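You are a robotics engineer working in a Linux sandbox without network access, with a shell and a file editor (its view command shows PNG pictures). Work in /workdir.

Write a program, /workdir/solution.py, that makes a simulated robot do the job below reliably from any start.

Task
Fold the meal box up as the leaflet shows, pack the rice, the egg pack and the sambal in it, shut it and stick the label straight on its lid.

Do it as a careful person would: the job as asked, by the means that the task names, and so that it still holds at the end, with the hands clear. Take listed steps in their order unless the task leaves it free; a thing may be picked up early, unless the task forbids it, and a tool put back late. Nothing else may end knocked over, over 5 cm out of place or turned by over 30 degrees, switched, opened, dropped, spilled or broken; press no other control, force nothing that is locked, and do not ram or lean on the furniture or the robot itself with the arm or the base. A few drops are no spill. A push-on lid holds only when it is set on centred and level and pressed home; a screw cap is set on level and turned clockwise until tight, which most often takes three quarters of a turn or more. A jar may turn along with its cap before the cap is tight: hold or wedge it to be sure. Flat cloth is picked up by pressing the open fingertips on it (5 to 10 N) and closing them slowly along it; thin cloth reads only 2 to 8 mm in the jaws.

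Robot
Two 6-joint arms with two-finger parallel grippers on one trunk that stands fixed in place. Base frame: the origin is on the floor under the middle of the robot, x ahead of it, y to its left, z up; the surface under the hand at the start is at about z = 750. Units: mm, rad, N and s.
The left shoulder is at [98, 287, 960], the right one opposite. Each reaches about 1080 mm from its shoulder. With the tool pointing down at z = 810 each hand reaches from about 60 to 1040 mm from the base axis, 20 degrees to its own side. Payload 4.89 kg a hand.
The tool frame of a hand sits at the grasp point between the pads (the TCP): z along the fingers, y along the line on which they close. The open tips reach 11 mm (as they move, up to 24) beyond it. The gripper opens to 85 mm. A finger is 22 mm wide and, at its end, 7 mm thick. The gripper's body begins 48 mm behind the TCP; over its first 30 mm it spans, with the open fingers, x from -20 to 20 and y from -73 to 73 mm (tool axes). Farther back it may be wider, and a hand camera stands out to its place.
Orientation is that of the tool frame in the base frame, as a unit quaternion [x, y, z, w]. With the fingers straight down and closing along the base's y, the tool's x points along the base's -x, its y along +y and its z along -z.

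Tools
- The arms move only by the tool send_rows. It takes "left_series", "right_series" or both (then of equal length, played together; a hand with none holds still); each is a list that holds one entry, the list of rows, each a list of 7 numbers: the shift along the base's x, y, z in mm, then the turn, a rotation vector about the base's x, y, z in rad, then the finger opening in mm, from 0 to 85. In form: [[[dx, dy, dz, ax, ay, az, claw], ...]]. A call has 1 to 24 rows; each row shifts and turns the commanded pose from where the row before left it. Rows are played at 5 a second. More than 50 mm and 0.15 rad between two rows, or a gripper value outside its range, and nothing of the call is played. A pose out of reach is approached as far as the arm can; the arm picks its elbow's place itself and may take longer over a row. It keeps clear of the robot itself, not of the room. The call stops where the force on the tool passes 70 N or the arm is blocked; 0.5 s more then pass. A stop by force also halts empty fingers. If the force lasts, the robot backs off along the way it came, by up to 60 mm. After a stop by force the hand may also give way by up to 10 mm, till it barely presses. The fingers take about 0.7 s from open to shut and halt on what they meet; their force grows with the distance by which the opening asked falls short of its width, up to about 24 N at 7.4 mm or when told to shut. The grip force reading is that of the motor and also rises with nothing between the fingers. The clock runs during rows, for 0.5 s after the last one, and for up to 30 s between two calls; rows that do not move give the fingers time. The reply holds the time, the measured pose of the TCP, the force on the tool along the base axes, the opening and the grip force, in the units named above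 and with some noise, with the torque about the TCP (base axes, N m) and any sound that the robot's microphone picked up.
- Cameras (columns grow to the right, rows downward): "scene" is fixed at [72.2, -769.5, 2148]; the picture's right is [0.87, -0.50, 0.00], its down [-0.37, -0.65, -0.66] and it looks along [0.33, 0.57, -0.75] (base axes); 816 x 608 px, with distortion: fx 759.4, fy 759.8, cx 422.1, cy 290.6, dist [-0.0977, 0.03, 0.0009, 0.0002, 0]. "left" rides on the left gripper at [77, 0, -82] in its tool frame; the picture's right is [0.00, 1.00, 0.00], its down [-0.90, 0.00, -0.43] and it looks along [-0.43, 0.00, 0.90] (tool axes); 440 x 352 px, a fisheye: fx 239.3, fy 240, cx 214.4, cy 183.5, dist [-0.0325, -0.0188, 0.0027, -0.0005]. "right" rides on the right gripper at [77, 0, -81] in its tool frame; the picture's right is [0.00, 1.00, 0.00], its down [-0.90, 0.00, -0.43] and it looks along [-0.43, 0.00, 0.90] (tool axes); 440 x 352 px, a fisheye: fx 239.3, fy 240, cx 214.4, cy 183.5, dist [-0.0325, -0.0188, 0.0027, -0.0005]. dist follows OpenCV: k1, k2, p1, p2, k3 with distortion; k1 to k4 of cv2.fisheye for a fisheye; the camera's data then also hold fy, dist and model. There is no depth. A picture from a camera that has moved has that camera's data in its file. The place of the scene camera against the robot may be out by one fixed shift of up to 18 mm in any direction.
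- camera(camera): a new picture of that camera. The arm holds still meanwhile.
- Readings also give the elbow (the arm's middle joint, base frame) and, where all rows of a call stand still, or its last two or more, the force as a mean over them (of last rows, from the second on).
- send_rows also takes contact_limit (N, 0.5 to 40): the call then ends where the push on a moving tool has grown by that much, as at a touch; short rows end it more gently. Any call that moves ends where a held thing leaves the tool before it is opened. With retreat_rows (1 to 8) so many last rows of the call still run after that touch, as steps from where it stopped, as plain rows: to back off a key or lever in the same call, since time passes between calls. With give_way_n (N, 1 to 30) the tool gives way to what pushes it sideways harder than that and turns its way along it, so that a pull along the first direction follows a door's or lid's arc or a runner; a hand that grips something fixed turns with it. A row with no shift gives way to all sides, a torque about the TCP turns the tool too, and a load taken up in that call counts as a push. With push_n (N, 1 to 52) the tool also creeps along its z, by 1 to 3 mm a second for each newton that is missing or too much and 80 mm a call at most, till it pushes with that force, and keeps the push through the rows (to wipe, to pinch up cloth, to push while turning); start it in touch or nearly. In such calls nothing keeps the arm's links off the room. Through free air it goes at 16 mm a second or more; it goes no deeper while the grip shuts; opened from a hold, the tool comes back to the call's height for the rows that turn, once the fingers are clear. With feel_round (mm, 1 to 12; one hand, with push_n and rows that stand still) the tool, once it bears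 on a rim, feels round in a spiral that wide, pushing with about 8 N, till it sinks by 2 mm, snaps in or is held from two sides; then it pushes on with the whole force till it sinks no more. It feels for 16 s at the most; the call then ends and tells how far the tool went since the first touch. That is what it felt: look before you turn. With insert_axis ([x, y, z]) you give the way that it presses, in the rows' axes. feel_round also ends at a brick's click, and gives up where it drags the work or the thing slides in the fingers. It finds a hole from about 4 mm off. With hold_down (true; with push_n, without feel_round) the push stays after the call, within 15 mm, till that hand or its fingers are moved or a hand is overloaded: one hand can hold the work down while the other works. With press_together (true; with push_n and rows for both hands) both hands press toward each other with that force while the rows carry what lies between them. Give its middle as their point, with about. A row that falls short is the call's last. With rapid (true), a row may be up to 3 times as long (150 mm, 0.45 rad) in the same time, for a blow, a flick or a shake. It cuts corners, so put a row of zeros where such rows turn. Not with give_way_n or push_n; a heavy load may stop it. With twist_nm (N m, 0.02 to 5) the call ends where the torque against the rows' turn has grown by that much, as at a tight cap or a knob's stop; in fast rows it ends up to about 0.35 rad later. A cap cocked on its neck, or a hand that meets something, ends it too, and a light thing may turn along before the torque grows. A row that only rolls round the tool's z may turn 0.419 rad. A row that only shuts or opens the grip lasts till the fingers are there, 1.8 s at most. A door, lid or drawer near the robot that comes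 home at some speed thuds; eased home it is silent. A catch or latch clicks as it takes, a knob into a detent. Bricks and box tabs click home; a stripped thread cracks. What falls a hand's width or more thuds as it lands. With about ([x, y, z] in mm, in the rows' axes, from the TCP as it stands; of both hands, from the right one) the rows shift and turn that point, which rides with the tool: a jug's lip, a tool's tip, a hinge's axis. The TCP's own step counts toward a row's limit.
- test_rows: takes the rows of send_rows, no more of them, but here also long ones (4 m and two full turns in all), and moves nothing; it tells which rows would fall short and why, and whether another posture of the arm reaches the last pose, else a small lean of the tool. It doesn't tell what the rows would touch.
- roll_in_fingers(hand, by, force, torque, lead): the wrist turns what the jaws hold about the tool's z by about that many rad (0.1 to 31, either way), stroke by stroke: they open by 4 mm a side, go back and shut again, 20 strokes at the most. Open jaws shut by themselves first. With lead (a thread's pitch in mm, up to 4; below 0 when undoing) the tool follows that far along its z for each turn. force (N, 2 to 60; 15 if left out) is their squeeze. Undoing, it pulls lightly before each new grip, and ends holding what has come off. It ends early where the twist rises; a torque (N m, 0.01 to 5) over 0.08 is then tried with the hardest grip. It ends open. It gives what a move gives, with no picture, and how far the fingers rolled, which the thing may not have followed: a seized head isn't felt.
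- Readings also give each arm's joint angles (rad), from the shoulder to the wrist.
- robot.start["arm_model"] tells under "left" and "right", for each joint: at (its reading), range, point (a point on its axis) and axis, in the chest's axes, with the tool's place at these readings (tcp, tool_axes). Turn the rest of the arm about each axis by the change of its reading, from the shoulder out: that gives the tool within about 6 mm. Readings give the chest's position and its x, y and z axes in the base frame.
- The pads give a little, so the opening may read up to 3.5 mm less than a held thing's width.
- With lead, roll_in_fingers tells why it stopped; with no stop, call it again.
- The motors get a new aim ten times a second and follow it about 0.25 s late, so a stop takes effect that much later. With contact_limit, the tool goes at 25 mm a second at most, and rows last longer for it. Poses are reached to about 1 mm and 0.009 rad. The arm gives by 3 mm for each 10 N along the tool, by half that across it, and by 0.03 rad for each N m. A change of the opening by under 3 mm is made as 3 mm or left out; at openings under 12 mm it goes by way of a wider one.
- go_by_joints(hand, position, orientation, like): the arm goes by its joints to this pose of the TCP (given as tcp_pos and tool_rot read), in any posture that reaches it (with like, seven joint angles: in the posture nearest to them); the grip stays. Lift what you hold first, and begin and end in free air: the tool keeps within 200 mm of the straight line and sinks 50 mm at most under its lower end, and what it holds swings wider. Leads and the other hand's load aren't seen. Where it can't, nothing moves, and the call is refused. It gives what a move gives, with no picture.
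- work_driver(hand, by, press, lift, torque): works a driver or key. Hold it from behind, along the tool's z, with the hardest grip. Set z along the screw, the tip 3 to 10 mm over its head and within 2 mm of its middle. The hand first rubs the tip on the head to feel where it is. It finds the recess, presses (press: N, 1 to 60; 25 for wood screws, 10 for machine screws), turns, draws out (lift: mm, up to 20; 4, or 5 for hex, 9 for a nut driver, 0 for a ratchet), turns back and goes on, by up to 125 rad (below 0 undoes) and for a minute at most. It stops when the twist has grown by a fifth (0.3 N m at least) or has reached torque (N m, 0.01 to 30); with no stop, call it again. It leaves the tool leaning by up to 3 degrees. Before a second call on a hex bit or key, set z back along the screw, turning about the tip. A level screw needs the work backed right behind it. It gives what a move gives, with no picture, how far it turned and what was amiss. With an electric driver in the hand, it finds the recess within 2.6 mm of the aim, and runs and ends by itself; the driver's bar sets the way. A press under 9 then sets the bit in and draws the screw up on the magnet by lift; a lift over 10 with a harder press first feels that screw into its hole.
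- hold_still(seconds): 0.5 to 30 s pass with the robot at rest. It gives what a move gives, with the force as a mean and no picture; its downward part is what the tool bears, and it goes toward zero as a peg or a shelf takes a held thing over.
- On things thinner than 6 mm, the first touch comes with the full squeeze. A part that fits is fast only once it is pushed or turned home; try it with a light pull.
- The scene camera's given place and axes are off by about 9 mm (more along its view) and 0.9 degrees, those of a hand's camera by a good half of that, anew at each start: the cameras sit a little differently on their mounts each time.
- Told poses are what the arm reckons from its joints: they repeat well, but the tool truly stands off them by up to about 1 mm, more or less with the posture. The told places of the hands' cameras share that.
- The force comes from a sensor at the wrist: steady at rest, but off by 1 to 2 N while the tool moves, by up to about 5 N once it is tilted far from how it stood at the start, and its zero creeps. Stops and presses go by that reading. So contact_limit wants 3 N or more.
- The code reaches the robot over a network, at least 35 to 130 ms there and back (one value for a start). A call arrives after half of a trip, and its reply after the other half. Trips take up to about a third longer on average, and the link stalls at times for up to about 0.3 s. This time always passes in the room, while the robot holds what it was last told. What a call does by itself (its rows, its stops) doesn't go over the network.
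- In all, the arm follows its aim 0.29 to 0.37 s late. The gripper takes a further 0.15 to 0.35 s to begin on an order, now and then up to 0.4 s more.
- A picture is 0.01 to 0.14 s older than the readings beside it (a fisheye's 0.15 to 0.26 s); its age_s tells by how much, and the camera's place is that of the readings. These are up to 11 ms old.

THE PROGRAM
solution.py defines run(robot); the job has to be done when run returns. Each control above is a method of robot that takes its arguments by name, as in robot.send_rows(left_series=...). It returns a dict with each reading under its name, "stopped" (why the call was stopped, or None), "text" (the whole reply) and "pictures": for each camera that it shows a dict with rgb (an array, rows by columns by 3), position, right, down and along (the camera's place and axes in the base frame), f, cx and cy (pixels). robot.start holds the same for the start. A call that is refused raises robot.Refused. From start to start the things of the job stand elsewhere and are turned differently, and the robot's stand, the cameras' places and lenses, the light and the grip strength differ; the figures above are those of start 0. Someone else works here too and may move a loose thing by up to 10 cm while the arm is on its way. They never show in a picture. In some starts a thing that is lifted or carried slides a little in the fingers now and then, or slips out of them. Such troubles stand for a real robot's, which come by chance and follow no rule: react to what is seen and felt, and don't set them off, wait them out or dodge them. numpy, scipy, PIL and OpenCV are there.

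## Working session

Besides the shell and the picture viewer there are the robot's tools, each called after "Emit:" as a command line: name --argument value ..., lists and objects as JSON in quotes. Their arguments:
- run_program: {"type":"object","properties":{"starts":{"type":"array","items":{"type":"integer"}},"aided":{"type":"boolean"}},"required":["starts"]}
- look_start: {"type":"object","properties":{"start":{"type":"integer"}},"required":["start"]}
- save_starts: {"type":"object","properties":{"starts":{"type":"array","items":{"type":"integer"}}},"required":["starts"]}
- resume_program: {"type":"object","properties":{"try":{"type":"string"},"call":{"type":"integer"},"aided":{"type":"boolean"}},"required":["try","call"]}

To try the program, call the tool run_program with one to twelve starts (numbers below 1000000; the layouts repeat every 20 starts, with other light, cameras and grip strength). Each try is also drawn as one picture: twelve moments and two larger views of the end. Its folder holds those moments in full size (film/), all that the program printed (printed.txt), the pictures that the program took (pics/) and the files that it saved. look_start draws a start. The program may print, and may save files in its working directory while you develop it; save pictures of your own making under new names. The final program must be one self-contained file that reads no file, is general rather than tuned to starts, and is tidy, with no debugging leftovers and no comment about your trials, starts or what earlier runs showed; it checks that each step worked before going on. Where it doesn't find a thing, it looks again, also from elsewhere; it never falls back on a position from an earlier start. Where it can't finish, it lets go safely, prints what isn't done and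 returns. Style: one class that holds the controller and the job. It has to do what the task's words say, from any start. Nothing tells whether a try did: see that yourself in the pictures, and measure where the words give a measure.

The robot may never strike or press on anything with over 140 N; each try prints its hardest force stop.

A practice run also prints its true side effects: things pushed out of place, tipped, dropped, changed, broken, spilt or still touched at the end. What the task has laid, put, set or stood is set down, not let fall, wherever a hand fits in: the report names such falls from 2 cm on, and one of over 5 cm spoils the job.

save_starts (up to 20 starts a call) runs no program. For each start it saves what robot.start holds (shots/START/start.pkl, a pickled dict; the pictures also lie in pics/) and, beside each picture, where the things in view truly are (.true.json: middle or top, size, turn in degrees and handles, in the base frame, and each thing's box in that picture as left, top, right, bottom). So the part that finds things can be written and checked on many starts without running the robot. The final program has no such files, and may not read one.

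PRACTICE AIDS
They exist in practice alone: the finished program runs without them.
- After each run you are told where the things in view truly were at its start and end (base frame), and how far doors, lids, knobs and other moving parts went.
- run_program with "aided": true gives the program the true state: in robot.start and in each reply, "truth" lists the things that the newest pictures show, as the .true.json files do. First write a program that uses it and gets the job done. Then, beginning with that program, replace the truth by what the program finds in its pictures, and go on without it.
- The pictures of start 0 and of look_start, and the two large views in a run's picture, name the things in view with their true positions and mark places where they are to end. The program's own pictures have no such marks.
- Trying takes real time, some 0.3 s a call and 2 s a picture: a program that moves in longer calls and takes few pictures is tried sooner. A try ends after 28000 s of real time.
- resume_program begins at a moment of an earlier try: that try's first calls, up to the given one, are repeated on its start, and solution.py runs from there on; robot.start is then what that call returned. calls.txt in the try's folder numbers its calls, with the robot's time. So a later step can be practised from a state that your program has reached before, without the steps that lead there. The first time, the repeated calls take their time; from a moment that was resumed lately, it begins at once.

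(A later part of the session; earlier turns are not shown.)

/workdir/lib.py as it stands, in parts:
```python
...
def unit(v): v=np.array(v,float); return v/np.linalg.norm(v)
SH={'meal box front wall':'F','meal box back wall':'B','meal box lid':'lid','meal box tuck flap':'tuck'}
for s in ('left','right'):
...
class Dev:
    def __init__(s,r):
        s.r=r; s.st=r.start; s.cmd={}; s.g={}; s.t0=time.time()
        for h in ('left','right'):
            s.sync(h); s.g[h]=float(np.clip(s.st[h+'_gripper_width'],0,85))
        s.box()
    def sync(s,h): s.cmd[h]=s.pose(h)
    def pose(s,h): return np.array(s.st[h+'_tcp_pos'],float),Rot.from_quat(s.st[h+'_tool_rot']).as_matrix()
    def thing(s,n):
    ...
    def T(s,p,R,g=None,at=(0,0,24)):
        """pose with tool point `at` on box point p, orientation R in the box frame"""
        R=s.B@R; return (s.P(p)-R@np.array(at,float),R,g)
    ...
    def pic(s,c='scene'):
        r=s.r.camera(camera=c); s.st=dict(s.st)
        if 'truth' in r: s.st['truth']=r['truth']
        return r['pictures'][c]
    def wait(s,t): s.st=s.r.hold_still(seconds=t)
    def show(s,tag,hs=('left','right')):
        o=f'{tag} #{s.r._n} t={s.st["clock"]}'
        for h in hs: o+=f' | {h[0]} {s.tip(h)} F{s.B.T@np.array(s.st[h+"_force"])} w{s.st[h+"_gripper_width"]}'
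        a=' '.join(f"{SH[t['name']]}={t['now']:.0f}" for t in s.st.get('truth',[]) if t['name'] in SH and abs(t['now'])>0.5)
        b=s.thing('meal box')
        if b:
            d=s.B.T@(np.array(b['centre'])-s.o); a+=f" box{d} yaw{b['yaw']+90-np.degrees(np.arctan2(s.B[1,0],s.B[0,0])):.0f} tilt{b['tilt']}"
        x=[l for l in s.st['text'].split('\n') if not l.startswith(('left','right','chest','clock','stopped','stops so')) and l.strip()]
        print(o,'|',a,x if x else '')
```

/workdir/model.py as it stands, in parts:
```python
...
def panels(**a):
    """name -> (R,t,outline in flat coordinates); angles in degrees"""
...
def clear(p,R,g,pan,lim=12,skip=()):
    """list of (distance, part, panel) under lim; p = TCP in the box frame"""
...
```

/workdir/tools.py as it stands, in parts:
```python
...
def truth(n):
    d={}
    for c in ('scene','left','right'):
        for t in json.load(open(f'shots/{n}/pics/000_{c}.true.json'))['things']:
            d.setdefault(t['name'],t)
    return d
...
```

```bash
cd /workdir && cat > job.py <<'EOF'
import numpy as np
from scipy.spatial.transform import Rotation as Rot

LEFT, RIGHT = 1, -1
HAND = {LEFT: 'left', RIGHT: 'right'}
DOWN = np.diag([-1.0, 1.0, -1.0])
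CARD = 2.6
HALF_U, HALF_V, WALL = 60.4, 98.4, 73.0


def rot(axis, degrees):
    return Rot.from_euler(axis, degrees, degrees=True).as_matrix()


def sin(degrees):
    return np.sin(np.radians(degrees))


def cos(degrees):
    return np.cos(np.radians(degrees))


def tool(turn=0.0, left=0.0, near=0.0):
    """Fingers down, turned about their own axis, the hand leaning to the left and toward the robot."""
    return rot('y', -near) @ rot('x', -left) @ rot('z', turn) @ DOWN


def tip_length(opening):
    """How far the fingertips reach beyond the TCP."""
    return 24 - 57 * (cos(6) - np.sqrt(1 - (opening / 114 - sin(6)) ** 2))


def chain(lengths, bends):
    """Reach and height of the lower free edge of a row of hinged panels."""
    a = np.cumsum(bends)
    return (np.dot(lengths, cos(a)) + CARD / 2 * sin(a[-1]),
            np.dot(lengths, sin(a)) + CARD / 2 * (1 - cos(a[-1])))


class Job:
    def __init__(self, robot):
        self.robot = robot
        self.state = robot.start
        self.aim = {s: self.pose(s) for s in HAND}
        self.grip = {s: float(np.clip(self.read(s, 'gripper_width'), 0, 85)) for s in HAND}
        self.origin = np.array([0.0, 0.0, 750.0])
        self.axes = np.eye(3)
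        self.shape = {}

    # ---------------------------------------------------------------- moving
    def read(self, side, what):
        return np.array(self.state[HAND[side] + '_' + what], float)

    def pose(self, side):
        return self.read(side, 'tcp_pos'), Rot.from_quat(self.read(side, 'tool_rot')).as_matrix()

    def tip(self, side):
        p, r = self.pose(side)
        return self.axes.T @ (p + r[:, 2] * tip_length(self.grip[side]) - self.origin)

    def at(self, point, orientation, opening=0.0, across=0.0):
        r = self.axes @ orientation
        return self.origin + self.axes @ np.array(point, float) - r @ [0, across, tip_length(opening)], r, opening

    def by(self, side, shift, opening=None):
        p, r = self.aim[side]
        return p + self.axes @ np.array(shift, float), r, self.grip[side] if opening is None else opening

    def send(self, rows, **options):
        self.state = self.robot.send_rows(**{HAND[s] + '_series': [r] for s, r in rows.items()}, **options)
        return self.state['stopped']

    def move(self, ways, step=48.0, turn=0.145, rest=0, **options):
        rows = {}
        for side, way in ways.items():
            (p0, r0), rows[side] = self.aim[side], []
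            for p, r, opening, *pace in way:
                d, w = p - p0, Rot.from_matrix(r @ r0.T).as_rotvec()
                n = int(max(1, np.ceil(np.linalg.norm(d) / (pace[0] if pace else step)), np.ceil(np.linalg.norm(w) / turn)))
                rows[side] += [[*map(float, d / n), *map(float, w / n), float(opening)]] * n
                p0, r0 = p, r
        count = max(map(len, rows.values())) + rest
        for r in rows.values():
            r += [[0.0] * 6 + r[-1][6:]] * (count - len(r))
        stopped = None
        for i in range(0, count, 24):
            stopped = self.send({s: r[i:i + 24] for s, r in rows.items()}, **options)
            for side, r in rows.items():
                self.grip[side] = r[i:i + 24][-1][6]
            if stopped:
                break
        for side, way in ways.items():
            self.aim[side] = self.pose(side) if stopped else way[-1][:2]
        return stopped

    def push(self, side, direction, force, rows=8, **options):
        self.send({side: [[0.0] * 6 + [self.grip[side]]] * rows}, push_n=force,
                  insert_axis=[float(x) for x in self.axes @ direction], **options)
        self.aim[side] = self.pose(side)

    def withdraw(self, side, shift, **options):
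        self.move({side: [self.by(side, shift)]}, rest=1, **options)
        self.aim[side] = self.pose(side)

    def hold(self, side, force):
        self.push(side, [0, 0, -1], force, hold_down=True)

    def wait(self, seconds):
        self.state = self.robot.hold_still(seconds=seconds)

    def note(self, text):
        pass

    # ---------------------------------------------------------------- folding
    def catch_edge(self, side, inward, force):
        self.push(side, [0, 0, -1], 3, rows=6)
        self.note('landed')
        self.push(side, inward, force, rows=9)
        self.note('edge')

    def lift_back(self):
        normal = np.array([0.9, 0.437, 0])
        r = tool(-64.1)
        start = np.array([227, -120, 0]) + 13 * normal * [1, -1, 1]
        holder = tool(-90, left=30)
        self.move({LEFT: [self.at([-15, 0, 60], holder, 30), self.at([-15, 0, 6], holder, 30)],
                   RIGHT: [self.at(start + [0, 0, 120], r), self.at(start + [0, 0, 3], r)]})
        self.hold(LEFT, 28)
        self.note('held')
        self.catch_edge(RIGHT, -normal * [1, -1, 1], 9)
        way = []
        for angle in (1, 2.5, 5, 8, 12, 17, 23, 30, 38, 46, 54, 62):
            x, z = chain([WALL, 90], [angle, min(0.7 * angle, 10)])
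            way.append(self.by(RIGHT, [x - 163, 0, z - max(0, angle - 30) * 0.3]))
        for i in range(0, 12, 3):
            self.move({RIGHT: way[i:i + 3]}, step=15)
            self.note('back lift')
        self.move({RIGHT: way[::-1][1:6]}, step=25)
        self.withdraw(RIGHT, [20, -10, 5])
        self.note('back lifted')

    def lift_front(self):
        r = tool(90)
        here = self.tip(RIGHT)
        self.move({RIGHT: [self.by(RIGHT, [0, -20, 60]), self.at([50, -170, 170], tool(10)), self.at([-147, -90, 90], r),
                           self.at([-147, -22, 40], r), self.at([-147, -22, 3], r)]})
        self.catch_edge(RIGHT, [1, 0, 0], 13)
        way = [self.by(RIGHT, [75 * (1 - cos(a)), 0, WALL * sin(a)]) for a in range(3, 49, 3)]
        self.move({RIGHT: way})
        self.note('front lift')
        self.withdraw(RIGHT, [-34, 0, -12])
        self.note('front lifted')

    def hold_flat_side(self, side, worker_way):
        r = tool(-90 * side, left=15 * side)
        self.withdraw(side, [0, 10 * side, 15])
        self.move({side: [self.at([0, 190 * side, 110], r, 80), self.at([0, 205 * side, 6], r, 80)], -side: worker_way})
        self.hold(side, 28)
        self.note('held')

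    def fold_walls(self):
        r = tool(90)

        def front(angle):
            z = min(WALL * sin(angle) - 14, 59 * sin(angle))
            if angle <= 90:
                x = WALL * cos(angle) + CARD / 2 * sin(angle) + 13
            else:
                x = max(y + ((z + h - CARD / 2) * cos(angle) + CARD / 2) / sin(angle) for y, h in ((6.5, 0), (13, 7)))
            return self.at([-HALF_U - x, 50, z], r)

        self.hold_flat_side(LEFT, [self.at([-152, 50, 9], r)])
        angles = [20, 26, 33, 41, 50, 60, 70, 80, 90, 100, 110, 120, 128, 135, 140, 143]
        for i in range(0, 16, 4):
            self.move({RIGHT: [front(a) for a in angles[i:i + 4]]}, step=15)
            self.note('front')
        self.wait(5)
        self.note('front held')
        self.move({RIGHT: [front(a) for a in (130, 115, 100, 85, 72)]}, step=20)
        self.note('front done')
        self.shape['F'] = 86

        def back(angle, radius, v):
            x, z = radius * cos(angle), radius * sin(angle)
            if angle <= 90:
                return self.at([HALF_U + x + 14, v, z - 16], r)
            z = z - 16 * sin(angle)
            x = max(y + ((z + h - CARD / 2) * cos(angle) + CARD / 2) / sin(angle) for y, h in ((6.5, 0), (13, 7)))
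            return self.at([HALF_U + x, v, z], r)

        self.move({RIGHT: [self.at([-110, 0, 110], r), self.at([60, -160, 150], r), self.at([245, -135, 150], r), self.at([245, -114, 55], r)]})
        self.note('behind')
        path = [(a, 175, -114) for a in (28, 36, 45, 55, 65, 75, 85, 95, 105, 115)] + [(122, 160, -80), (128, 125, -30), (132, 100, 15), (138, 100, 15), (141, 100, 15), (143, 100, 15)]
        for i in range(0, 16, 4):
            self.move({RIGHT: [back(*p) for p in path[i:i + 4]]}, step=25)
            self.note('back')
        self.wait(5)
        self.note('back held')
        self.move({RIGHT: [back(*p) for p in path[::-1][3:11]]}, step=35)
        self.withdraw(RIGHT, [15, -70, 0])
        self.note('back done')
        self.shape['B'] = 86

    def fold_ears(self, side):
        def ear(end, angle, gap=0.0):
            r = rot('z', 4 * side) @ tool(0, left=side * np.interp(angle, [0, 90], [51, 55]))
            along = np.array([-end * sin(angle), side * cos(angle), 0])
            out = np.array([end * cos(angle), side * sin(angle), 0])
            corner = max(out @ r @ [x, y, 0] + 4 * np.hypot(*(out @ r)[::2]) - 4 * out @ r[:, 2] for x in (-7, 7) for y in (-7, 7))
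            corner = max(-out @ r @ [x, y, -4] + 4 * np.hypot(*(out @ r)[::2]) for x in (-7, 7) for y in (-7, 7))
            return self.at(np.array([end * HALF_U, side * 95, 22]) + 36 * along + (CARD / 2 + corner + gap) * out, r)

        def shifted(pose, shift):
            return (pose[0] + self.axes @ np.array(shift, float), *pose[1:])

        for end in (1, -1):
            first = ear(end, 0, 14)
            self.move({side: [shifted(first, [0, 75 * side, 90]), shifted(first, [0, 40 * side, 25]), first]})
            self.note('at ear')
            angles = [0, 15, 30, 45, 60, 75, 90, 105, 120, 130, 140, 148]
            for i in range(0, 12, 3):
                self.move({side: [ear(end, a) for a in angles[i:i + 3]]}, step=14)
                self.note('ear')
            self.wait(4)
            self.note('ear held')
            self.move({side: [ear(end, a) for a in (130, 110, 90, 70)] + [shifted(ear(end, 70), [0, 50 * side, 40]), shifted(ear(end, 70), [0, 95 * side, 90])]}, step=30)
            self.note('ear done')

    def roll_side(self, side):
        other = -side
        holder = tool(-90 * other, left=15 * other, near=12)
        self.withdraw(other, [0, 0, 15])
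        start = np.array([0, side * (247.5 + 14), 0])
        self.move({other: [self.at([-15, 190 * other, 120], holder), self.at([-15, 60 * other, 110], holder), self.at([-5, 48 * other, 6], holder)],
                   side: [self.at(start + [0, 0, 120], tool()), self.at(start + [0, 0, 3], tool())]})
        self.hold(other, 25)
        self.note('held')
        self.catch_edge(side, [0, -side, 0], 9)
        lengths, way = [WALL, 6.9, 69.3], []
        for angle in (0.7, 2, 4, 7, 11, 17, 24, 32, 41, 50, 60, 70):
            kink = min(1.6 * angle, 24)
            x, z = chain(lengths, [angle, kink / 2, kink / 2])
            lag = max(0, angle - 28) * 0.33
            way.append(self.by(side, [0, side * (x - sum(lengths) + np.clip(lag - 3, 0, 6)), z - lag]))
        for i in range(0, 12, 3):
            self.move({side: way[i:i + 3]}, step=15)
            self.note('side lift')
        self.aim[side] = self.pose(side)

        def inner(x, z, opening, lean):
            return self.at([-4, side * (HALF_V + x), z], tool(0, left=lean * side, near=10), opening, across=-side * opening / 2)

        for way in ([inner(8, 134, 0, 3), inner(-8, 133, 0, 6), inner(-22, 127, 0, 8)],
                    [inner(-34, 117, 60, 8), inner(-44, 104, 60, 8), inner(-52, 90, 60, 6)],
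                    [inner(-55, 77, 57, 0), inner(-55, 65, 57, 0)],
                    [inner(-55, 52, 57, 0), inner(-55, 41, 57, 0)]):
            self.move({side: way}, step=10)
            self.note('roll')
        for gs in ((51, 45, 39), (33, 27, 21), (15, 10, 0)):
            self.move({side: [inner(1.5 - max(g, 9.5), 41, max(g, 9.5), 0)[:2] + (g,) for g in gs]}, rest=1)
            self.note('pinch')
        self.wait(1)
        self.note('pinched')
        self.move({side: [self.by(side, [0, 0, 0], 40)]}, rest=3)
        self.note('opened')
        self.move({side: [self.by(side, [0, 0, 60]), self.by(side, [-20, 60 * side, 110])]})
        self.note('rolled')
EOF
cat > dev.py <<'EOF'
import numpy as np, time
from job import *
from lib import SH
np.set_printoptions(precision=1,suppress=True,linewidth=200)
class Dev(Job):
    def __init__(s,robot):
        super().__init__(robot); s.t0=time.time(); s.truth={}; s.last={}; s.eat(s.state); s.locate()
    def eat(s,r):
        s.truth={t['name']:t for t in r.get('truth',[])}
    def locate(s):
        if 'meal box' not in s.truth: s.pic()
        b=s.truth['meal box']; s.origin=np.array([b['centre'][0],b['centre'][1],750.]); s.axes=rot('z',b['yaw']+90)
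    def pic(s,c='scene'):
        r=s.robot.camera(camera=c); s.eat(r); return r['pictures'][c]
    def send(s,rows,**o):
        st=super().send(rows,**o); s.eat(s.state)
        x=[l for l in s.state['text'].split('\n') if not l.startswith(('left','right','chest','clock','stopped: None','stops so')) and l.strip()]
        if x: print('     >>',x)
        return st
    def wait(s,t): super().wait(t); s.eat(s.state)
    def note(s,tag):
        o=f'{tag} #{s.robot._n} t={s.state["clock"]}'
        for h in HAND: o+=f' |{HAND[h][0]} {s.tip(h)} F{s.axes.T@s.read(h,"force")} w{s.read(h,"gripper_width"):.0f}'
        now={SH[n]:t['now'] for n,t in s.truth.items() if n in SH}
        a=' '.join(f'{k}={v:.0f}' for k,v in now.items() if abs(v-s.last.get(k,0))>0.9)
        s.last.update({k:v for k,v in now.items() if abs(v-s.last.get(k,0))>0.9})
        b=s.truth.get('meal box')
        if b:
            d=s.axes.T@(np.array(b['centre'])-s.origin-[0,0,1]); y=b['yaw']+90-np.degrees(np.arctan2(s.axes[1,0],s.axes[0,0]))
            if np.abs(d).max()>0.6 or abs(y)>0.5 or b['tilt']: a+=f" box{d} yaw{y:.0f} tilt{b['tilt']}"
        import re; print(re.sub(r' +',' ',o+' | '+a).replace('[ ','['))
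EOF
cat > solution.py <<'EOF'
import sys; sys.path.insert(0,'/workdir')
from dev import *
def run(robot):
    d=Dev(robot)
    d.move({RIGHT:[d.at([60,-120,330],tool())],LEFT:[d.at([0,200,300],tool(-30))]}); d.pic('right'); print(list(d.truth))
    d.lift_back(); d.pic(); print(list(d.truth))
    d.lift_front(); d.pic()
    d.fold_walls(); d.pic()
    print(time.time()-d.t0)
EOF
cat > fake.py <<'EOF'
"""Kinematic stand-in for the robot: checks reach, joint limits and clearances offline."""
import numpy as np
from scipy.spatial.transform import Rotation as Rot
import tools, model
class Fake:
    class Refused(Exception): pass
    def __init__(s,n,check=True):
        s.start=tools.start(n); s.T=tools.truth(n); s.start['truth']=list(s.T.values()); s._n=0; s.clock=0; s.job=None; s.log=[]; s.check=check
        s.arm={h:model.Arm(s.start['arm_model'][h]) for h in('left','right')}
        s.cmd={h:[np.array(s.start[h+'_tcp_pos'],float),Rot.from_quat(s.start[h+'_tool_rot']).as_matrix(),85] for h in s.arm}
    def reply(s):
        r=dict(s.start); s._n+=1; r['clock']=round(s.clock,1); r['text']=''; r['stopped']=None
        for h,(p,R,g) in s.cmd.items():
            r[h+'_tcp_pos']=p.copy(); r[h+'_tool_rot']=Rot.from_matrix(R).as_quat(); r[h+'_gripper_width']=g
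        return r
    def send_rows(s,left_series=None,right_series=None,push_n=None,insert_axis=None,**o):
        S={h:x[0] for h,x in(('left',left_series),('right',right_series)) if x}
        N=len(list(S.values())[0]); assert N<=24
        for i in range(N):
            for h,rows in S.items():
                r=np.array(rows[i]); c=s.cmd[h]; k=3 if o.get('rapid') else 1
                assert np.linalg.norm(r[:3])<=50*k and np.linalg.norm(r[3:6])<=0.15*k,r
                c[0]=c[0]+r[:3]; c[1]=Rot.from_rotvec(r[3:6]).as_matrix()@c[1]; c[2]=r[6]
                if push_n and i==0: c[0]=c[0]+np.array(insert_axis)*(3.2 if insert_axis[2] else 6.8)
                a=s.arm[h]; q,e,er,sv=a.ik(c[0],c[1]); dq=np.abs(q-a.q).max(); a.q=q
                s.log.append(dict(n=s._n+1,h=h,p=c[0],R=c[1],g=c[2],q=q,e=e,er=er,sv=sv,dq=dq,shape=dict(s.job.shape),o=s.job.origin,B=s.job.axes,tag=getattr(s.job,'tag','')))
        s.clock+=0.2*N+0.65
        return s.reply()
    def hold_still(s,seconds): s.clock+=seconds+0.15; return s.reply()
    def camera(s,camera): s._n+=1; return dict(pictures={camera:None},truth=s.start['truth'])
def report(f,geo=True,lim=6):
    seen={}
    for L in f.log:
        a=f.arm[L['h']]; m=np.minimum(L['q']-a.rng[:,0],a.rng[:,1]-L['q']); out=[]
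        if L['e']>1.5 or L['er']>1: out.append(('reach',-round(L['e'])))
        if m.min()<0.1: out.append((f'limit{m.argmin()}',round(m.min(),2)))
        if L['sv']<0.12: out.append(('sing',round(L['sv'],2)))
        if geo:
            p=L['B'].T@(L['p']-L['o']); R=L['B'].T@L['R']
            for d,part,pan in model.clear(p,R,L['g'],model.panels(**L['shape']),lim):
                if part[:3] not in('pad','bac'): out.append((part+'/'+pan,d))
        for k,v in out:
            key=(L['n'],L['tag'],L['h'][0],k); seen[key]=min(v,seen.get(key,1e9))
    return seen
EOF
cat > t2.py <<'EOF'
from fake import *
from dev import *
class D(Dev):
    def note(s,t): s.tag=t
for n in range(20):
    f=Fake(n); d=D(f); f.job=d
    d.move({RIGHT:[d.at([60,-120,330],tool())],LEFT:[d.at([0,200,300],tool(-30))]})
    d.lift_back(); d.lift_front(); d.fold_walls(); d.fold_ears(RIGHT); d.shape.update(Rfe=88,Rbe=88)
    d.hold_flat_side(RIGHT,[d.by(LEFT,[0,0,100])]); d.fold_ears(LEFT); d.shape.update(Lfe=88,Lbe=88)
    d.roll_side(LEFT); d.shape.update(Lout=90,Ltop=90,Lin=90); d.roll_side(RIGHT)
    r=report(f,n==0); print(n,round(f.clock),{k:float(v) for k,v in r.items()})
EOF
time python3 t2.py
```

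```text
0 206 {(35, 'at ear', 'r', 'foll+/Rbe'): 5.6, (43, 'ear', 'r', 'link+/Rfe'): 5.6, (52, 'at ear', 'l', 'foll-/Lbe'): 5.6, (60, 'ear', 'l', 'link-/Lfe'): 5.6, (66, 'ear done', 'r', 'coup+/F'): -1.3, (67, 'ear done', 'r', 'coup+/F'): -1.2, (67, 'ear done', 'r', 'drv+/F'): 4.1, (85, 'rolled', 'r', 'coup+/F'): -1.3, (85, 'rolled', 'r', 'link+/Rfe'): -1.2, (85, 'rolled', 'r', 'link-/Rfe'): -1.1, (85, 'rolled', 'r', 'coup-/Rbe'): 0.4, (85, 'rolled', 'r', 'foll-/Rbe'): 0.6, (85, 'rolled', 'r', 'coup+/Rfe'): -1.0, (85, 'rolled', 'r', 'foll-/Rfe'): 2.4, (85, 'rolled', 'r', 'foll+/Rfe'): -1.2, (85, 'rolled', 'r', 'palm/Rfe'): 5.6, (85, 'rolled', 'l', 'coup-/F'): -1.3, (85, 'rolled', 'l', 'link-/Lin'): 2.6, (85, 'rolled', 'l', 'link-/Ltop'): 3.2, (85, 'rolled', 'l', 'link+/Lin'): 3.5, (85, 'rolled', 'l', 'palm/Lin'): 4.0, (85, 'rolled', 'l', 'link+/Ltop'): 4.5, (85, 'rolled', 'l', 'palm/Ltop'): 4.9, (86, 'rolled', 'l', 'coup-/F'): -1.2, (86, 'rolled', 'l', 'link-/Lin'): 1.6, (86, 'rolled', 'l', 'link-/Ltop'): 2.4, (86, 'rolled', 'l', 'link+/Lin'): 2.6, (86, 'rolled', 'l', 'palm/Lin'): 3.0, (86, 'rolled', 'l', 'link+/Ltop'): 3.8, (86, 'rolled', 'l', 'palm/Ltop'): 3.9, (86, 'rolled', 'l', 'drv-/F'): 4.1}
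1 206 {(40, 'ear held', 'r', 'limit2'): 0.1, (41, 'ear done', 'r', 'limit2'): 0.0, (41, 'ear done', 'r', 'reach'): -118.0, (42, 'at ear', 'r', 'reach'): -50.0, (42, 'at ear', 'r', 'limit2'): 0.0, (43, 'ear', 'r', 'reach'): -10.0, (43, 'ear', 'r', 'limit2'): 0.0, (44, 'ear', 'r', 'limit2'): 0.08, (47, 'ear held', 'r', 'limit2'): 0.0, (47, 'ear held', 'r', 'reach'): -32.0, (48, 'ear done', 'r', 'limit2'): 0.07}
2 205 {(41, 'ear done', 'r', 'limit2'): 0.0, (41, 'ear done', 'r', 'reach'): -8.0, (42, 'at ear', 'r', 'limit2'): 0.08}
3 206 {}
4 206 {}
5 206 {}
6 206 {(58, 'ear done', 'l', 'limit2'): 0.0, (58, 'ear done', 'l', 'reach'): -7.0, (59, 'at ear', 'l', 'limit2'): 0.01}
7 206 {(41, 'ear done', 'r', 'limit2'): 0.01, (42, 'at ear', 'r', 'limit2'): 0.02, (58, 'ear done', 'l', 'limit2'): 0.0, (58, 'ear done', 'l', 'reach'): -57.0, (59, 'at ear', 'l', 'limit2'): 0.05, (64, 'ear held', 'l', 'limit2'): 0.03}
8 205 {}
9 206 {}
10 206 {(41, 'ear done', 'r', 'limit2'): 0.0, (41, 'ear done', 'r', 'reach'): -15.0, (47, 'ear held', 'r', 'limit2'): 0.05, (48, 'ear done', 'r', 'limit2'): 0.04, (49, 'ear done', 'r', 'limit2'): 0.1}
11 206 {(34, 'back done', 'r', 'limit2'): 0.04, (40, 'ear held', 'r', 'limit2'): 0.0, (40, 'ear held', 'r', 'reach'): -69.0, (41, 'ear done', 'r', 'reach'): -177.0, (41, 'ear done', 'r', 'limit2'): 0.0, (41, 'ear done', 'r', 'sing'): 0.03, (41, 'ear done', 'r', 'limit1'): 0.0, (42, 'at ear', 'r', 'limit2'): 0.0, (43, 'ear', 'r', 'limit2'): 0.03, (47, 'ear held', 'r', 'limit2'): 0.0, (47, 'ear held', 'r', 'reach'): -122.0, (47, 'ear held', 'r', 'sing'): 0.09, (48, 'ear done', 'r', 'reach'): -13.0, (48, 'ear done', 'r', 'limit2'): 0.0, (48, 'ear done', 'r', 'sing'): 0.09, (49, 'ear done', 'r', 'reach'): -28.0, (49, 'ear done', 'r', 'limit2'): 0.0, (49, 'ear done',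 'r', 'sing'): 0.12}
12 206 {}
13 206 {(41, 'ear done', 'r', 'limit2'): 0.0, (41, 'ear done', 'r', 'reach'): -4.0, (47, 'ear held', 'r', 'limit2'): 0.09, (48, 'ear done', 'r', 'limit2'): 0.09}
14 206 {(58, 'ear done', 'l', 'limit2'): 0.0, (58, 'ear done', 'l', 'reach'): -2.0, (64, 'ear held', 'l', 'limit2'): 0.06}
15 206 {}
16 206 {(41, 'ear done', 'r', 'limit2'): 0.08}
17 206 {(58, 'ear done', 'l', 'limit2'): 0.0, (58, 'ear done', 'l', 'reach'): -12.0, (59, 'at ear', 'l', 'limit2'): 0.0}
18 205 {}
19 206 {(51, 'held', 'l', 'limit2'): 0.0, (51, 'held', 'l', 'reach'): -10.0, (57, 'ear held', 'l', 'limit2'): 0.0, (57, 'ear held', 'l', 'reach'): -61.0, (58, 'ear done', 'l', 'reach'): -61.0, (58, 'ear done', 'l', 'limit2'): 0.0, (64, 'ear held', 'l', 'limit2'): 0.0, (64, 'ear held', 'l', 'reach'): -58.0, (66, 'ear done', 'l', 'reach'): -54.0, (66, 'ear done', 'l', 'limit2'): 0.0}
real	0m16.306s
user	0m16.093s
sys	0m0.225s
```

```bash
cd /workdir && python3 - <<'EOF'
s=open('job.py').read()
s=s.replace("holder = tool(-90 * other, left=15 * other, near=12)","holder = tool(-45 * other, left=8 * other, near=5)")
s=s.replace("self.at([-15, 190 * other, 120], holder), self.at([-15, 60 * other, 110], holder), self.at([-5, 48 * other, 6], holder)]","self.at([-25, 190 * other, 120], holder), self.at([-15, 55 * other, 110], holder), self.at([-3, 42 * other, 6], holder)]")
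s=s.replace("            corner = max(out @ r @ [x, y, 0] + 4 * np.hypot(*(out @ r)[::2]) - 4 * out @ r[:, 2] for x in (-7, 7) for y in (-7, 7))\n","")
s=s.replace("max(-out @ r @ [x, y, -4] + 4 * np.hypot(*(out @ r)[::2])","max(-out @ r @ [x, y, -4] + 4 * np.hypot(*(out @ r)[::2])")
open('job.py','w').write(s)
EOF
sed -i 's/for n in range(20)/for n in range(1)/' t2.py; python3 t2.py
```

```text
0 205 {(35, 'at ear', 'r', 'foll+/Rbe'): 5.6, (43, 'ear', 'r', 'link+/Rfe'): 5.6, (52, 'at ear', 'l', 'foll-/Lbe'): 5.6, (60, 'ear', 'l', 'link-/Lfe'): 5.6, (66, 'ear done', 'r', 'coup-/Rbe'): 5.7, (67, 'ear done', 'r', 'coup-/Rbe'): 3.7, (85, 'rolled', 'r', 'link-/Rfe'): -0.8, (85, 'rolled', 'r', 'foll-/Rfe'): -0.3, (85, 'rolled', 'r', 'link+/Rfe'): 0.8, (85, 'rolled', 'r', 'coup-/Rbe'): 1.6, (85, 'rolled', 'r', 'foll-/Rbe'): 2.5, (85, 'rolled', 'l', 'coup+/Ltop'): -1.2, (85, 'rolled', 'l', 'coup+/Lin'): -1.0, (85, 'rolled', 'l', 'coup+/Lout'): 0.5, (85, 'rolled', 'l', 'coup+/Lbe'): 5.7, (86, 'rolled', 'l', 'coup+/Lin'): -1.2, (86, 'rolled', 'l', 'coup+/Ltop'): -1.2, (86, 'rolled', 'l', 'coup+/Lout'): -0.9, (86, 'rolled', 'l', 'coup+/Lbe'): 3.7}
```

Emit:
run_program --starts '[0]' --aided true

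```text
start 0: the program ran to its end; ended at 79 s after 37 calls; force stops 0; side effects: meal left inner is still touched; picture: runs/017_start0/film.png
truly, at the start (base frame, mm): meal box middle [505.0, 119.0, 751.0], turned -92.0 degrees; rice middle [712.0, 333.0, 768.0], turned 15.0 degrees; meal box inside top [509.0, 119.0, 753.0], turned -92.0 degrees; egg pack middle [690.0, 415.0, 768.0], turned 15.0 degrees; sambal middle [670.0, 493.0, 767.0], turned 15.0 degrees; label middle [673.0, -202.0, 825.0], turned -94.0 degrees; meal box right back ear middle [596.0, -6.0, 751.0], turned to 0.0 degrees (shut 90.0, open 0.0); meal box right outer wall middle [500.0, -16.0, 751.0], turned to -0.0 degrees (shut 90.0, open 0.0); meal box right wall top middle [499.0, -56.0, 751.0], turned to 0.0 degrees (shut 90.0, open 0.0); meal box right inner wall middle [498.0, -95.0, 751.0], turned to 0.0 degrees (shut 90.0, open 0.0); meal board middle [689.0, 420.0, 765.0], turned 15.0 degrees; meal box right lid wing middle [693.0, -2.0, 751.0], turned to 0.0 degrees (shut 90.0, open 0.0); meal box left inner wall middle [512.0, 333.0, 751.0], turned to 0.0 degrees (shut 90.0, open 0.0); meal box back wall middle [602.0, 116.0, 751.0], turned to -0.0 degrees (shut 90.0, open 0.0); meal box right front ear middle [405.0, 0.0, 751.0], turned to -0.0 degrees (shut 90.0, open 0.0); meal box left wall top middle [511.0, 294.0, 751.0], turned to 0.0 degrees (shut 90.0, open 0.0)
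truly, at the end (base frame, mm): meal box middle [507.0, 119.0, 752.0], turned -92.0 degrees; rice middle [712.0, 333.0, 768.0], turned 15.0 degrees; meal box inside top [511.0, 119.0, 753.0], turned -92.0 degrees; egg pack middle [690.0, 415.0, 768.0], turned 15.0 degrees; sambal middle [670.0, 493.0, 767.0], turned 15.0 degrees; label middle [673.0, -202.0, 825.0], turned -94.0 degrees; meal box left inner wall middle [512.0, 333.0, 751.0], turned to 0.3 degrees (shut 90.0, open 0.0); meal box left wall top middle [511.0, 294.0, 751.0], turned to -0.3 degrees (shut 90.0, open 0.0); meal box left outer wall middle [510.0, 254.0, 751.0], turned to -0.0 degrees (shut 90.0, open 0.0); meal box left front ear middle [416.0, 244.0, 763.0], turned to 0.0 degrees (shut 90.0, open 0.0); meal box left back ear middle [606.0, 239.0, 752.0], turned to 0.0 degrees (shut 90.0, open 0.0); meal box right back ear middle [599.0, -5.0, 752.0], turned to 0.0 degrees (shut 90.0, open 0.0); meal box right lid wing middle [696.0, 0.0, 752.0], turned to 0.0 degrees (shut 90.0, open 0.0); meal board middle [689.0, 420.0, 765.0], turned 15.0 degrees; label feeder middle [710.0, -204.0, 787.0], turned -94.0 degrees; meal box left lid wing middle [702.0, 228.0, 752.0], turned to -0.0 degrees (shut 90.0, open 0.0)
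truly, parts that move: meal box right back ear turns from 90 (shut) to 0 (open) degrees: 0 at the start, 0 to 0 on the way, 0 at the end; meal box right outer wall turns from 90 (shut) to 0 (open) degrees: -0 at the start, -0 to 0.1 on the way, 0 at the end; meal box right wall top turns from 90 (shut) to 0 (open) degrees: 0 at the start, 0 to 0 on the way, -0 at the end; meal box right inner wall turns from 90 (shut) to 0 (open) degrees: 0 at the start, 0 to 0 on the way, -0 at the end; meal box right lid wing turns from 90 (shut) to 0 (open) degrees: 0 at the start, 0 to 0 on the way, 0 at the end; meal box left inner wall turns from 90 (shut) to 0 (open) degrees: 0 at the start, -0.1 to 0.3 on the way, 0.3 at the end; meal box back wall turns from 90 (shut) to 0 (open) degrees: -0 at the start, -0 to -0 on the way, -0 at the end; meal box right front ear turns from 90 (shut) to 0 (open) degrees: -0 at the start, -0 to -0 on the way, 0 at the end
 left back ear', 'meal box right front ear', 'meal box left wall top', 'meal box right back ear']
landed #16 t=28.6 |l [-14.8 0. 7.9] F[-2.9 -1.3 27.2] w31 |r [-147.4 -21.2 -0.2] F[-1.7 1. 4.2] w0 | 
edge #17 t=31.2 |l [-14.8 0. 7.9] F[-2.8 -1. 26.9] w31 |r [-138.5 -21.3 -0.1] F[-8.9 -0.1 6.8] w0 | 
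front lift #18 t=35.1 |l [-13.9 0.3 7.5] F[-1.9 0.4 28.7] w32 |r [-113.2 -21.9 53.4] F[-8.1 -0.7 3.5] w0 | F=47 box[1. 0. 0.] yaw0 tilt0
front lifted #19 t=36.2 |l [-13.9 0.3 7.5] F[-2. -0.1 28.8] w32 |r [-143.7 -21.8 41. ] F[0.5 0.7 0.1] w0 | F=19 box[2. 0.1 0. ] yaw0 tilt0
     >> ['stopped in row 2 (left hand): the held thing left the tool; the commanded pose is now the measured one']
held #23 t=41.9 |l [0.3 204.5 2.3] F[-2.8 -4.7 27.3] w86 |r [-152. 49.2 8. ] F[-0.1 -0.1 0.1] w0 | box[2. 0.1 1. ] yaw0 tilt0
front #24 t=43.5 |l [0.3 204.5 2.3] F[-2.5 -5.1 27.2] w86 |r [-129.7 50. 33.3] F[-0.5 0.2 -0.1] w0 | box[2. 0.1 1. ] yaw0 tilt0
front #25 t=45.1 |l [0.3 204.6 2.3] F[-2.6 -4.4 27.5] w86 |r [-87.4 49.7 56.6] F[0.2 0.2 0. ] w0 | box[2. 0.1 1. ] yaw0 tilt0
front #26 t=46.6 |l [0.3 204.6 2.3] F[-2.7 -4.5 27.4] w86 |r [-43.6 49.6 48.3] F[0.4 0.6 0.3] w0 | box[2. 0.1 1. ] yaw0 tilt0
front #27 t=48.2 |l [0.3 204.6 2.3] F[-2.6 -4.6 27.1] w86 |r [-31. 49.5 29.4] F[0.2 0.4 -0.4] w0 | box[2. 0.1 1. ] yaw0 tilt0
front held #28 t=53.7 |l [0.4 204.7 2.3] F[-2.3 -4.5 27.1] w86 |r [-31.2 49.5 29.5] F[-0.1 0.6 -0.2] w0 | box[2. 0.1 1. ] yaw0 tilt0
front done #29 t=55.4 |l [0.4 204.7 2.3] F[-2.2 -4.3 26.8] w86 |r [-97.6 49.7 55.1] F[0.3 0.2 -0.3] w0 | box[2. 0.1 1. ] yaw0 tilt0
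behind #30 t=59.0 |l [0.4 204.7 2.3] F[-2.4 -4.4 27.4] w86 |r [244.4 -114. 54.3] F[-0.1 0.3 0.1] w0 | box[2. 0.1 1. ] yaw0 tilt0
back #31 t=60.9 |l [0.4 204.8 2.3] F[-2. -4. 26.8] w86 |r [173.9 -114.3 126.5] F[0.3 0.4 -0.4] w0 | box[2. 0.1 1. ] yaw0 tilt0
back #32 t=63.3 |l [0.4 204.8 2.3] F[-2.2 -4.2 26.7] w86 |r [60.2 -114.8 157. ] F[-0.2 0.4 -0.4] w0 | box[2. 0.1 1. ] yaw0 tilt0
back #33 t=65.8 |l [0.4 204.8 2.2] F[-2.5 -4.4 27.2] w86 |r [3.1 -30.5 84.7] F[0.1 0.2 0.1] w0 | box[2. 0.1 1. ] yaw0 tilt0
back #34 t=67.7 |l [0.4 204.8 2.3] F[-2.6 -4. 27.1] w86 |r [4.1 15.1 49.3] F[0.3 0.7 0.2] w0 | box[2. 0.1 1. ] yaw0 tilt0
back held #35 t=73.3 |l [0.4 204.8 2.2] F[-2.4 -4.2 27.1] w86 |r [3.8 14.7 49.6] F[0.5 0.2 0.1] w0 | box[2. 0.1 1. ] yaw0 tilt0
back done #37 t=78.5 |l [0.4 204.9 2.2] F[-2.1 -4. 26.9] w86 |r [135. -183.5 151.3] F[-0.1 0.7 -0.2] w0 | box[2. 0.1 1. ] yaw0 tilt0
213.63530158996582
```

```bash
cd /workdir && head -24 runs/017_start0/printed.txt; cat runs/017_start0/calls.txt | cut -c1-200 | head -40
```

```text
['meal box', 'rice', 'meal box inside', 'egg pack', 'sambal', 'label', 'meal box left inner wall', 'meal box left wall top', 'meal box left outer wall', 'meal box left front ear', 'meal box left back ear', 'meal box right back ear', 'meal box right outer wall', 'meal box right wall top', 'meal box right inner wall', 'meal box back wall']
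held #5 t=6.9 |l [-14.8 -0.1 7.8] F[-3.1 -1.5 27.2] w32 |r [238.2 -126.6 3.8] F[0.1 0.6 0.4] w0 | 
landed #6 t=8.8 |l [-14.8 -0.1 7.8] F[-3.2 -1.2 27.6] w32 |r [238.6 -126. 2.8] F[1.5 0.7 2. ] w0 | 
edge #7 t=11.3 |l [-14.8 -0.1 7.9] F[-2.9 -1.6 27.4] w32 |r [228.3 -120.8 3. ] F[1. -0.6 2.1] w0 | 
back lift #8 t=12.6 |l [-14.8 -0.1 7.9] F[-3.3 -1.3 27.4] w32 |r [226.8 -121.3 21.5] F[0.2 0.2 -0.4] w0 | 
back lift #9 t=14.4 |l [-14.8 -0.1 7.8] F[-3.2 -1.2 27.1] w32 |r [215.7 -120.8 63.8] F[-0.2 0.1 -0.6] w0 | 
back lift #10 t=16.3 |l [-14.8 -0.1 7.8] F[-2.7 -1.6 27.2] w32 |r [183.4 -120.8 111.7] F[-0. 0.1 -0.1] w0 | 
back lift #11 t=18.2 |l [-14.8 -0.1 7.8] F[-2.8 -1.2 26.8] w32 |r [128. -121.2 142.9] F[0.3 -0.2 -0.6] w0 | 
back lifted #13 t=21.1 |l [-14.8 0. 7.8] F[-3.5 -1.2 27.5] w32 |r [228.2 -131.1 84.4] F[-0.2 0.4 -0.1] w0 | 
['meal box', 'rice', 'meal box inside', 'egg pack', 'sambal', 'label', 'meal box front wall', 'meal box right lid wing', 'meal box back wall', 'meal box left outer wall', 'meal box left front ear', 'meal box right outer wall', 'meal box left back ear', 'meal box right front ear', 'meal box left wall top', 'meal box right back ear']
landed #16 t=28.6 |l [-14.8 0. 7.9] F[-2.9 -1.3 27.2] w31 |r [-147.4 -21.2 -0.2] F[-1.7 1. 4.2] w0 | 
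edge #17 t=31.2 |l [-14.8 0. 7.9] F[-2.8 -1. 26.9] w31 |r [-138.5 -21.3 -0.1] F[-8.9 -0.1 6.8] w0 | 
front lift #18 t=35.1 |l [-13.9 0.3 7.5] F[-1.9 0.4 28.7] w32 |r [-113.2 -21.9 53.4] F[-8.1 -0.7 3.5] w0 | F=47 box[1. 0. 0.] yaw0 tilt0
front lifted #19 t=36.2 |l [-13.9 0.3 7.5] F[-2. -0.1 28.8] w32 |r [-143.7 -21.8 41. ] F[0.5 0.7 0.1] w0 | F=19 box[2. 0.1 0. ] yaw0 tilt0
     >> ['stopped in row 2 (left hand): the held thing left the tool; the commanded pose is now the measured one']
held #23 t=41.9 |l [0.3 204.5 2.3] F[-2.8 -4.7 27.3] w86 |r [-152. 49.2 8. ] F[-0.1 -0.1 0.1] w0 | box[2. 0.1 1. ] yaw0 tilt0
front #24 t=43.5 |l [0.3 204.5 2.3] F[-2.5 -5.1 27.2] w86 |r [-129.7 50. 33.3] F[-0.5 0.2 -0.1] w0 | box[2. 0.1 1. ] yaw0 tilt0
front #25 t=45.1 |l [0.3 204.6 2.3] F[-2.6 -4.4 27.5] w86 |r [-87.4 49.7 56.6] F[0.2 0.2 0. ] w0 | box[2. 0.1 1. ] yaw0 tilt0
front #26 t=46.6 |l [0.3 204.6 2.3] F[-2.7 -4.5 27.4] w86 |r [-43.6 49.6 48.3] F[0.4 0.6 0.3] w0 | box[2. 0.1 1. ] yaw0 tilt0
front #27 t=48.2 |l [0.3 204.6 2.3] F[-2.6 -4.6 27.1] w86 |r [-31. 49.5 29.4] F[0.2 0.4 -0.4] w0 | box[2. 0.1 1. ] yaw0 tilt0
front held #28 t=53.7 |l [0.4 204.7 2.3] F[-2.3 -4.5 27.1] w86 |r [-31.2 49.5 29.5] F[-0.1 0.6 -0.2] w0 | box[2. 0.1 1. ] yaw0 tilt0
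front done #29 t=55.4 |l [0.4 204.7 2.3] F[-2.2 -4.3 26.8] w86 |r [-97.6 49.7 55.1] F[0.3 0.2 -0.3] w0 | box[2. 0.1 1. ] yaw0 tilt0
behind #30 t=59.0 |l [0.4 204.7 2.3] F[-2.4 -4.4 27.4] w86 |r [244.4 -114. 54.3] F[-0.1 0.3 0.1] w0 | box[2. 0.1 1. ] yaw0 tilt0
back #31 t=60.9 |l [0.4 204.8 2.3] F[-2. -4. 26.8] w86 |r [173.9 -114.3 126.5] F[0.3 0.4 -0.4] w0 | box[2. 0.1 1. ] yaw0 tilt0
1 1.5 s send_rows
2 1.6 s camera
3 4.5 s send_rows
4 6.9 s send_rows
5 8.8 s send_rows
6 11.3 s send_rows
7 12.6 s send_rows
8 14.4 s send_rows
9 16.3 s send_rows
10 18.2 s send_rows
11 20.0 s send_rows
12 21.1 s send_rows
13 21.2 s camera
14 26.7 s send_rows
15 28.6 s send_rows
16 31.2 s send_rows
17 35.1 s send_rows
18 36.2 s send_rows
19 36.3 s camera
20 37.2 s send_rows
21 39.5 s send_rows
22 41.9 s send_rows
23 43.5 s send_rows
24 45.1 s send_rows
25 46.6 s send_rows
26 48.2 s send_rows
27 53.7 s hold_still
28 55.4 s send_rows
29 59.0 s send_rows
30 60.9 s send_rows
31 63.3 s send_rows
32 65.8 s send_rows
33 67.7 s send_rows
34 73.3 s hold_still
35 76.2 s send_rows
36 78.5 s send_rows
37 78.5 s camera
```

View /workdir/runs/017_start0/film.png

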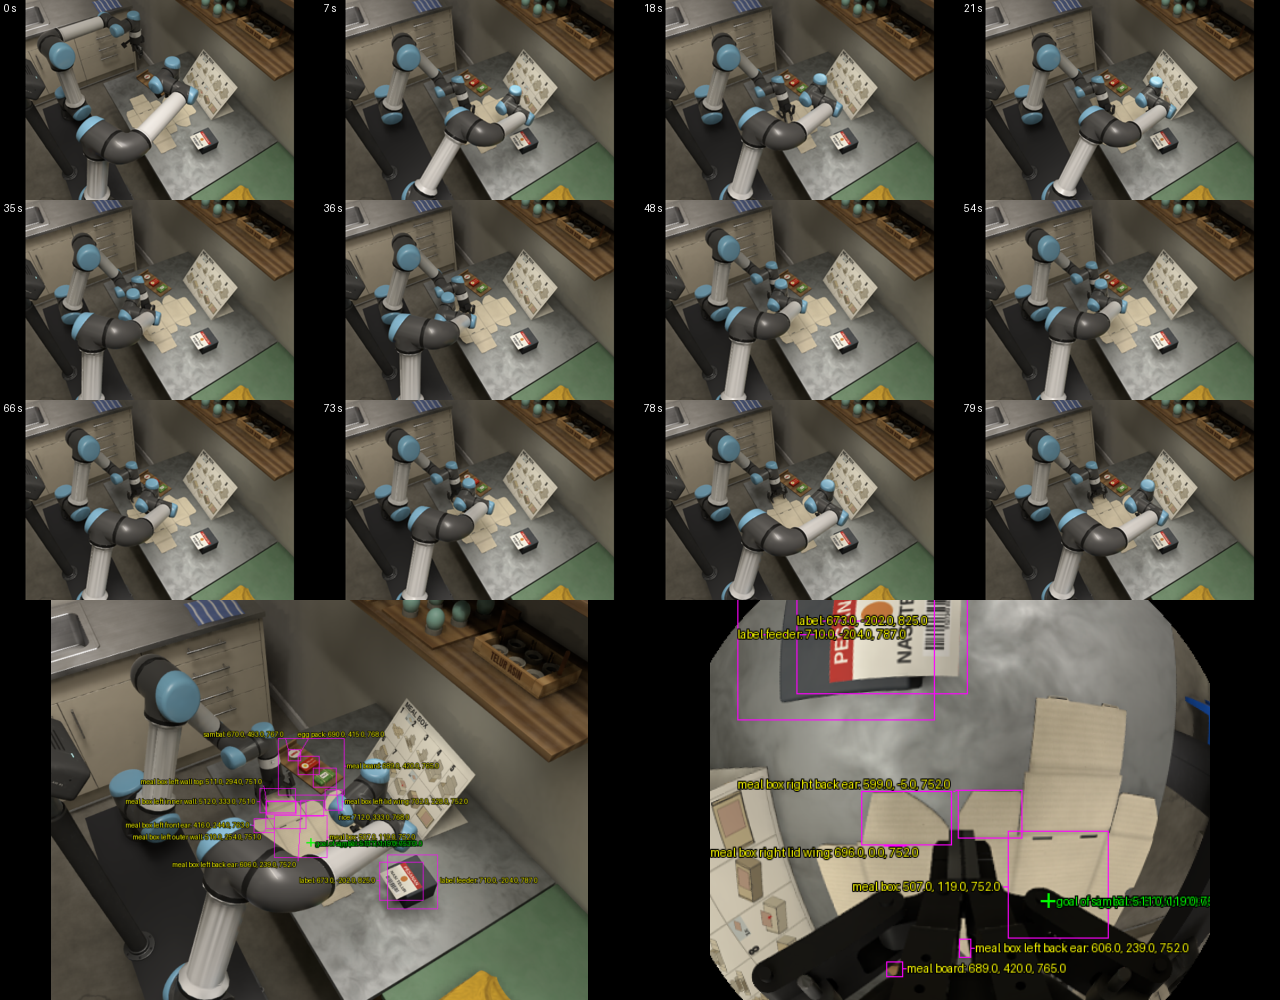

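```bash
cd /workdir && python3 - <<'EOF'
s=open('job.py').read()
s=s.replace("r = tool(-64.1)","r = tool(64.1)")
s=s.replace("self.at([50, -170, 170], tool(10)), ","self.at([50, -170, 170], r), ")
s=s.replace("[self.at([-15, 0, 60], holder, 30), self.at([-15, 0, 6], holder, 30)]","[self.at([-15, 0, 60], holder, 30), self.at([-15, 0, 10], holder, 30)]")
s=s.replace("self.at([0, 205 * side, 6], r, 80)]","self.at([0, 205 * side, 8], r, 80)]")
old=s[s.index("        def front(angle):"):s.index("        self.wait(5)\n        self.note('front held')")]
new='''        def front(angle, lead=0.0):
            lean = np.interp(angle, [50, 120], [22, 5])
            x, z = beside(angle, WALL, min(WALL * sin(angle) - 17, 59 * sin(angle)), lean)
            return self.at([-HALF_U - x + lead, 50, z], tool(90, near=lean))

        self.hold_flat_side(LEFT, [front(19, -10)])
        angles = [(19, 3), (26, 3), (33, 3), (41, 2), (50, 1), (60,), (70,), (80,), (90,), (100,), (110,), (120,), (128,), (135,), (140,), (143,)]
        for i in range(0, 16, 4):
            self.move({RIGHT: [front(*a) for a in angles[i:i + 4]]}, step=15)
            self.note('front')
'''
s=s.replace(old,new)
old=s[s.index("        def back(angle, radius, v):"):s.index("        for i in range(0, 16, 4):\n            self.move({RIGHT: [back(")]
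new='''        def back(angle, radius, v, lead=0.0):
            x, z = beside(angle, radius, min(radius * sin(angle) - 22, (radius - 17) * sin(angle)), 0)
            return self.at([HALF_U + x - lead, v, z], r)

        self.move({RIGHT: [self.at([-110, 0, 110], r), self.at([60, -160, 150], r), self.at([250, -135, 150], r), back(22, 175, -114, -15)]})
        self.note('behind')
        path = [(a, 175, -114, 7) for a in (22, 32, 43, 54, 65, 75, 85, 95, 105, 115)] + [(122, 160, -80), (128, 125, -30), (132, 100, 15), (138, 100, 15), (141, 100, 15), (143, 100, 15)]
'''
s=s.replace(old,new)
s=s.replace('''class Job:''','''def beside(angle, length, height, lean):
    """Where the shut fingers' tip stands, out from a flap's hinge, when they touch its outside."""
    up = np.arange(0.0, 42)
    half = np.where(up < 7, 6.5, 13)
    x = up * sin(lean) - half * cos(lean)
    z = height + up * cos(lean) + half * sin(lean)
    along = (z - CARD / 2 + CARD / 2 * cos(angle)) / sin(angle)
    face = along * cos(angle) + CARD / 2 * sin(angle)
    return np.max((face - x)[along <= length]), height


class Job:''')
s=s.replace('''    def withdraw(self, side, shift, **options):
        self.move({side: [self.by(side, shift)]}, rest=1, **options)
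''','''    def withdraw(self, side, shift, **options):
        goal = self.by(side, shift)
        if self.move({side: [goal]}, rest=1, **options):
            self.move({side: [goal]}, rest=1, **options)
''')
open('job.py','w').write(s)
EOF
python3 t2.py
```

```text
0 204 {(35, 'at ear', 'r', 'foll+/Rbe'): 5.6, (43, 'ear', 'r', 'link+/Rfe'): 5.6, (52, 'at ear', 'l', 'foll-/Lbe'): 5.6, (60, 'ear', 'l', 'link-/Lfe'): 5.6, (66, 'ear done', 'r', 'coup-/Rbe'): 5.7, (67, 'ear done', 'r', 'coup-/Rbe'): 3.7, (85, 'rolled', 'r', 'link-/Rfe'): -0.8, (85, 'rolled', 'r', 'foll-/Rfe'): -0.3, (85, 'rolled', 'r', 'link+/Rfe'): 0.8, (85, 'rolled', 'r', 'coup-/Rbe'): 1.6, (85, 'rolled', 'r', 'foll-/Rbe'): 2.5, (85, 'rolled', 'l', 'coup+/Ltop'): -1.2, (85, 'rolled', 'l', 'coup+/Lin'): -1.0, (85, 'rolled', 'l', 'coup+/Lout'): 0.5, (85, 'rolled', 'l', 'coup+/Lbe'): 5.7, (86, 'rolled', 'l', 'coup+/Lin'): -1.2, (86, 'rolled', 'l', 'coup+/Ltop'): -1.2, (86, 'rolled', 'l', 'coup+/Lout'): -0.9, (86, 'rolled', 'l', 'coup+/Lbe'): 3.7}
```

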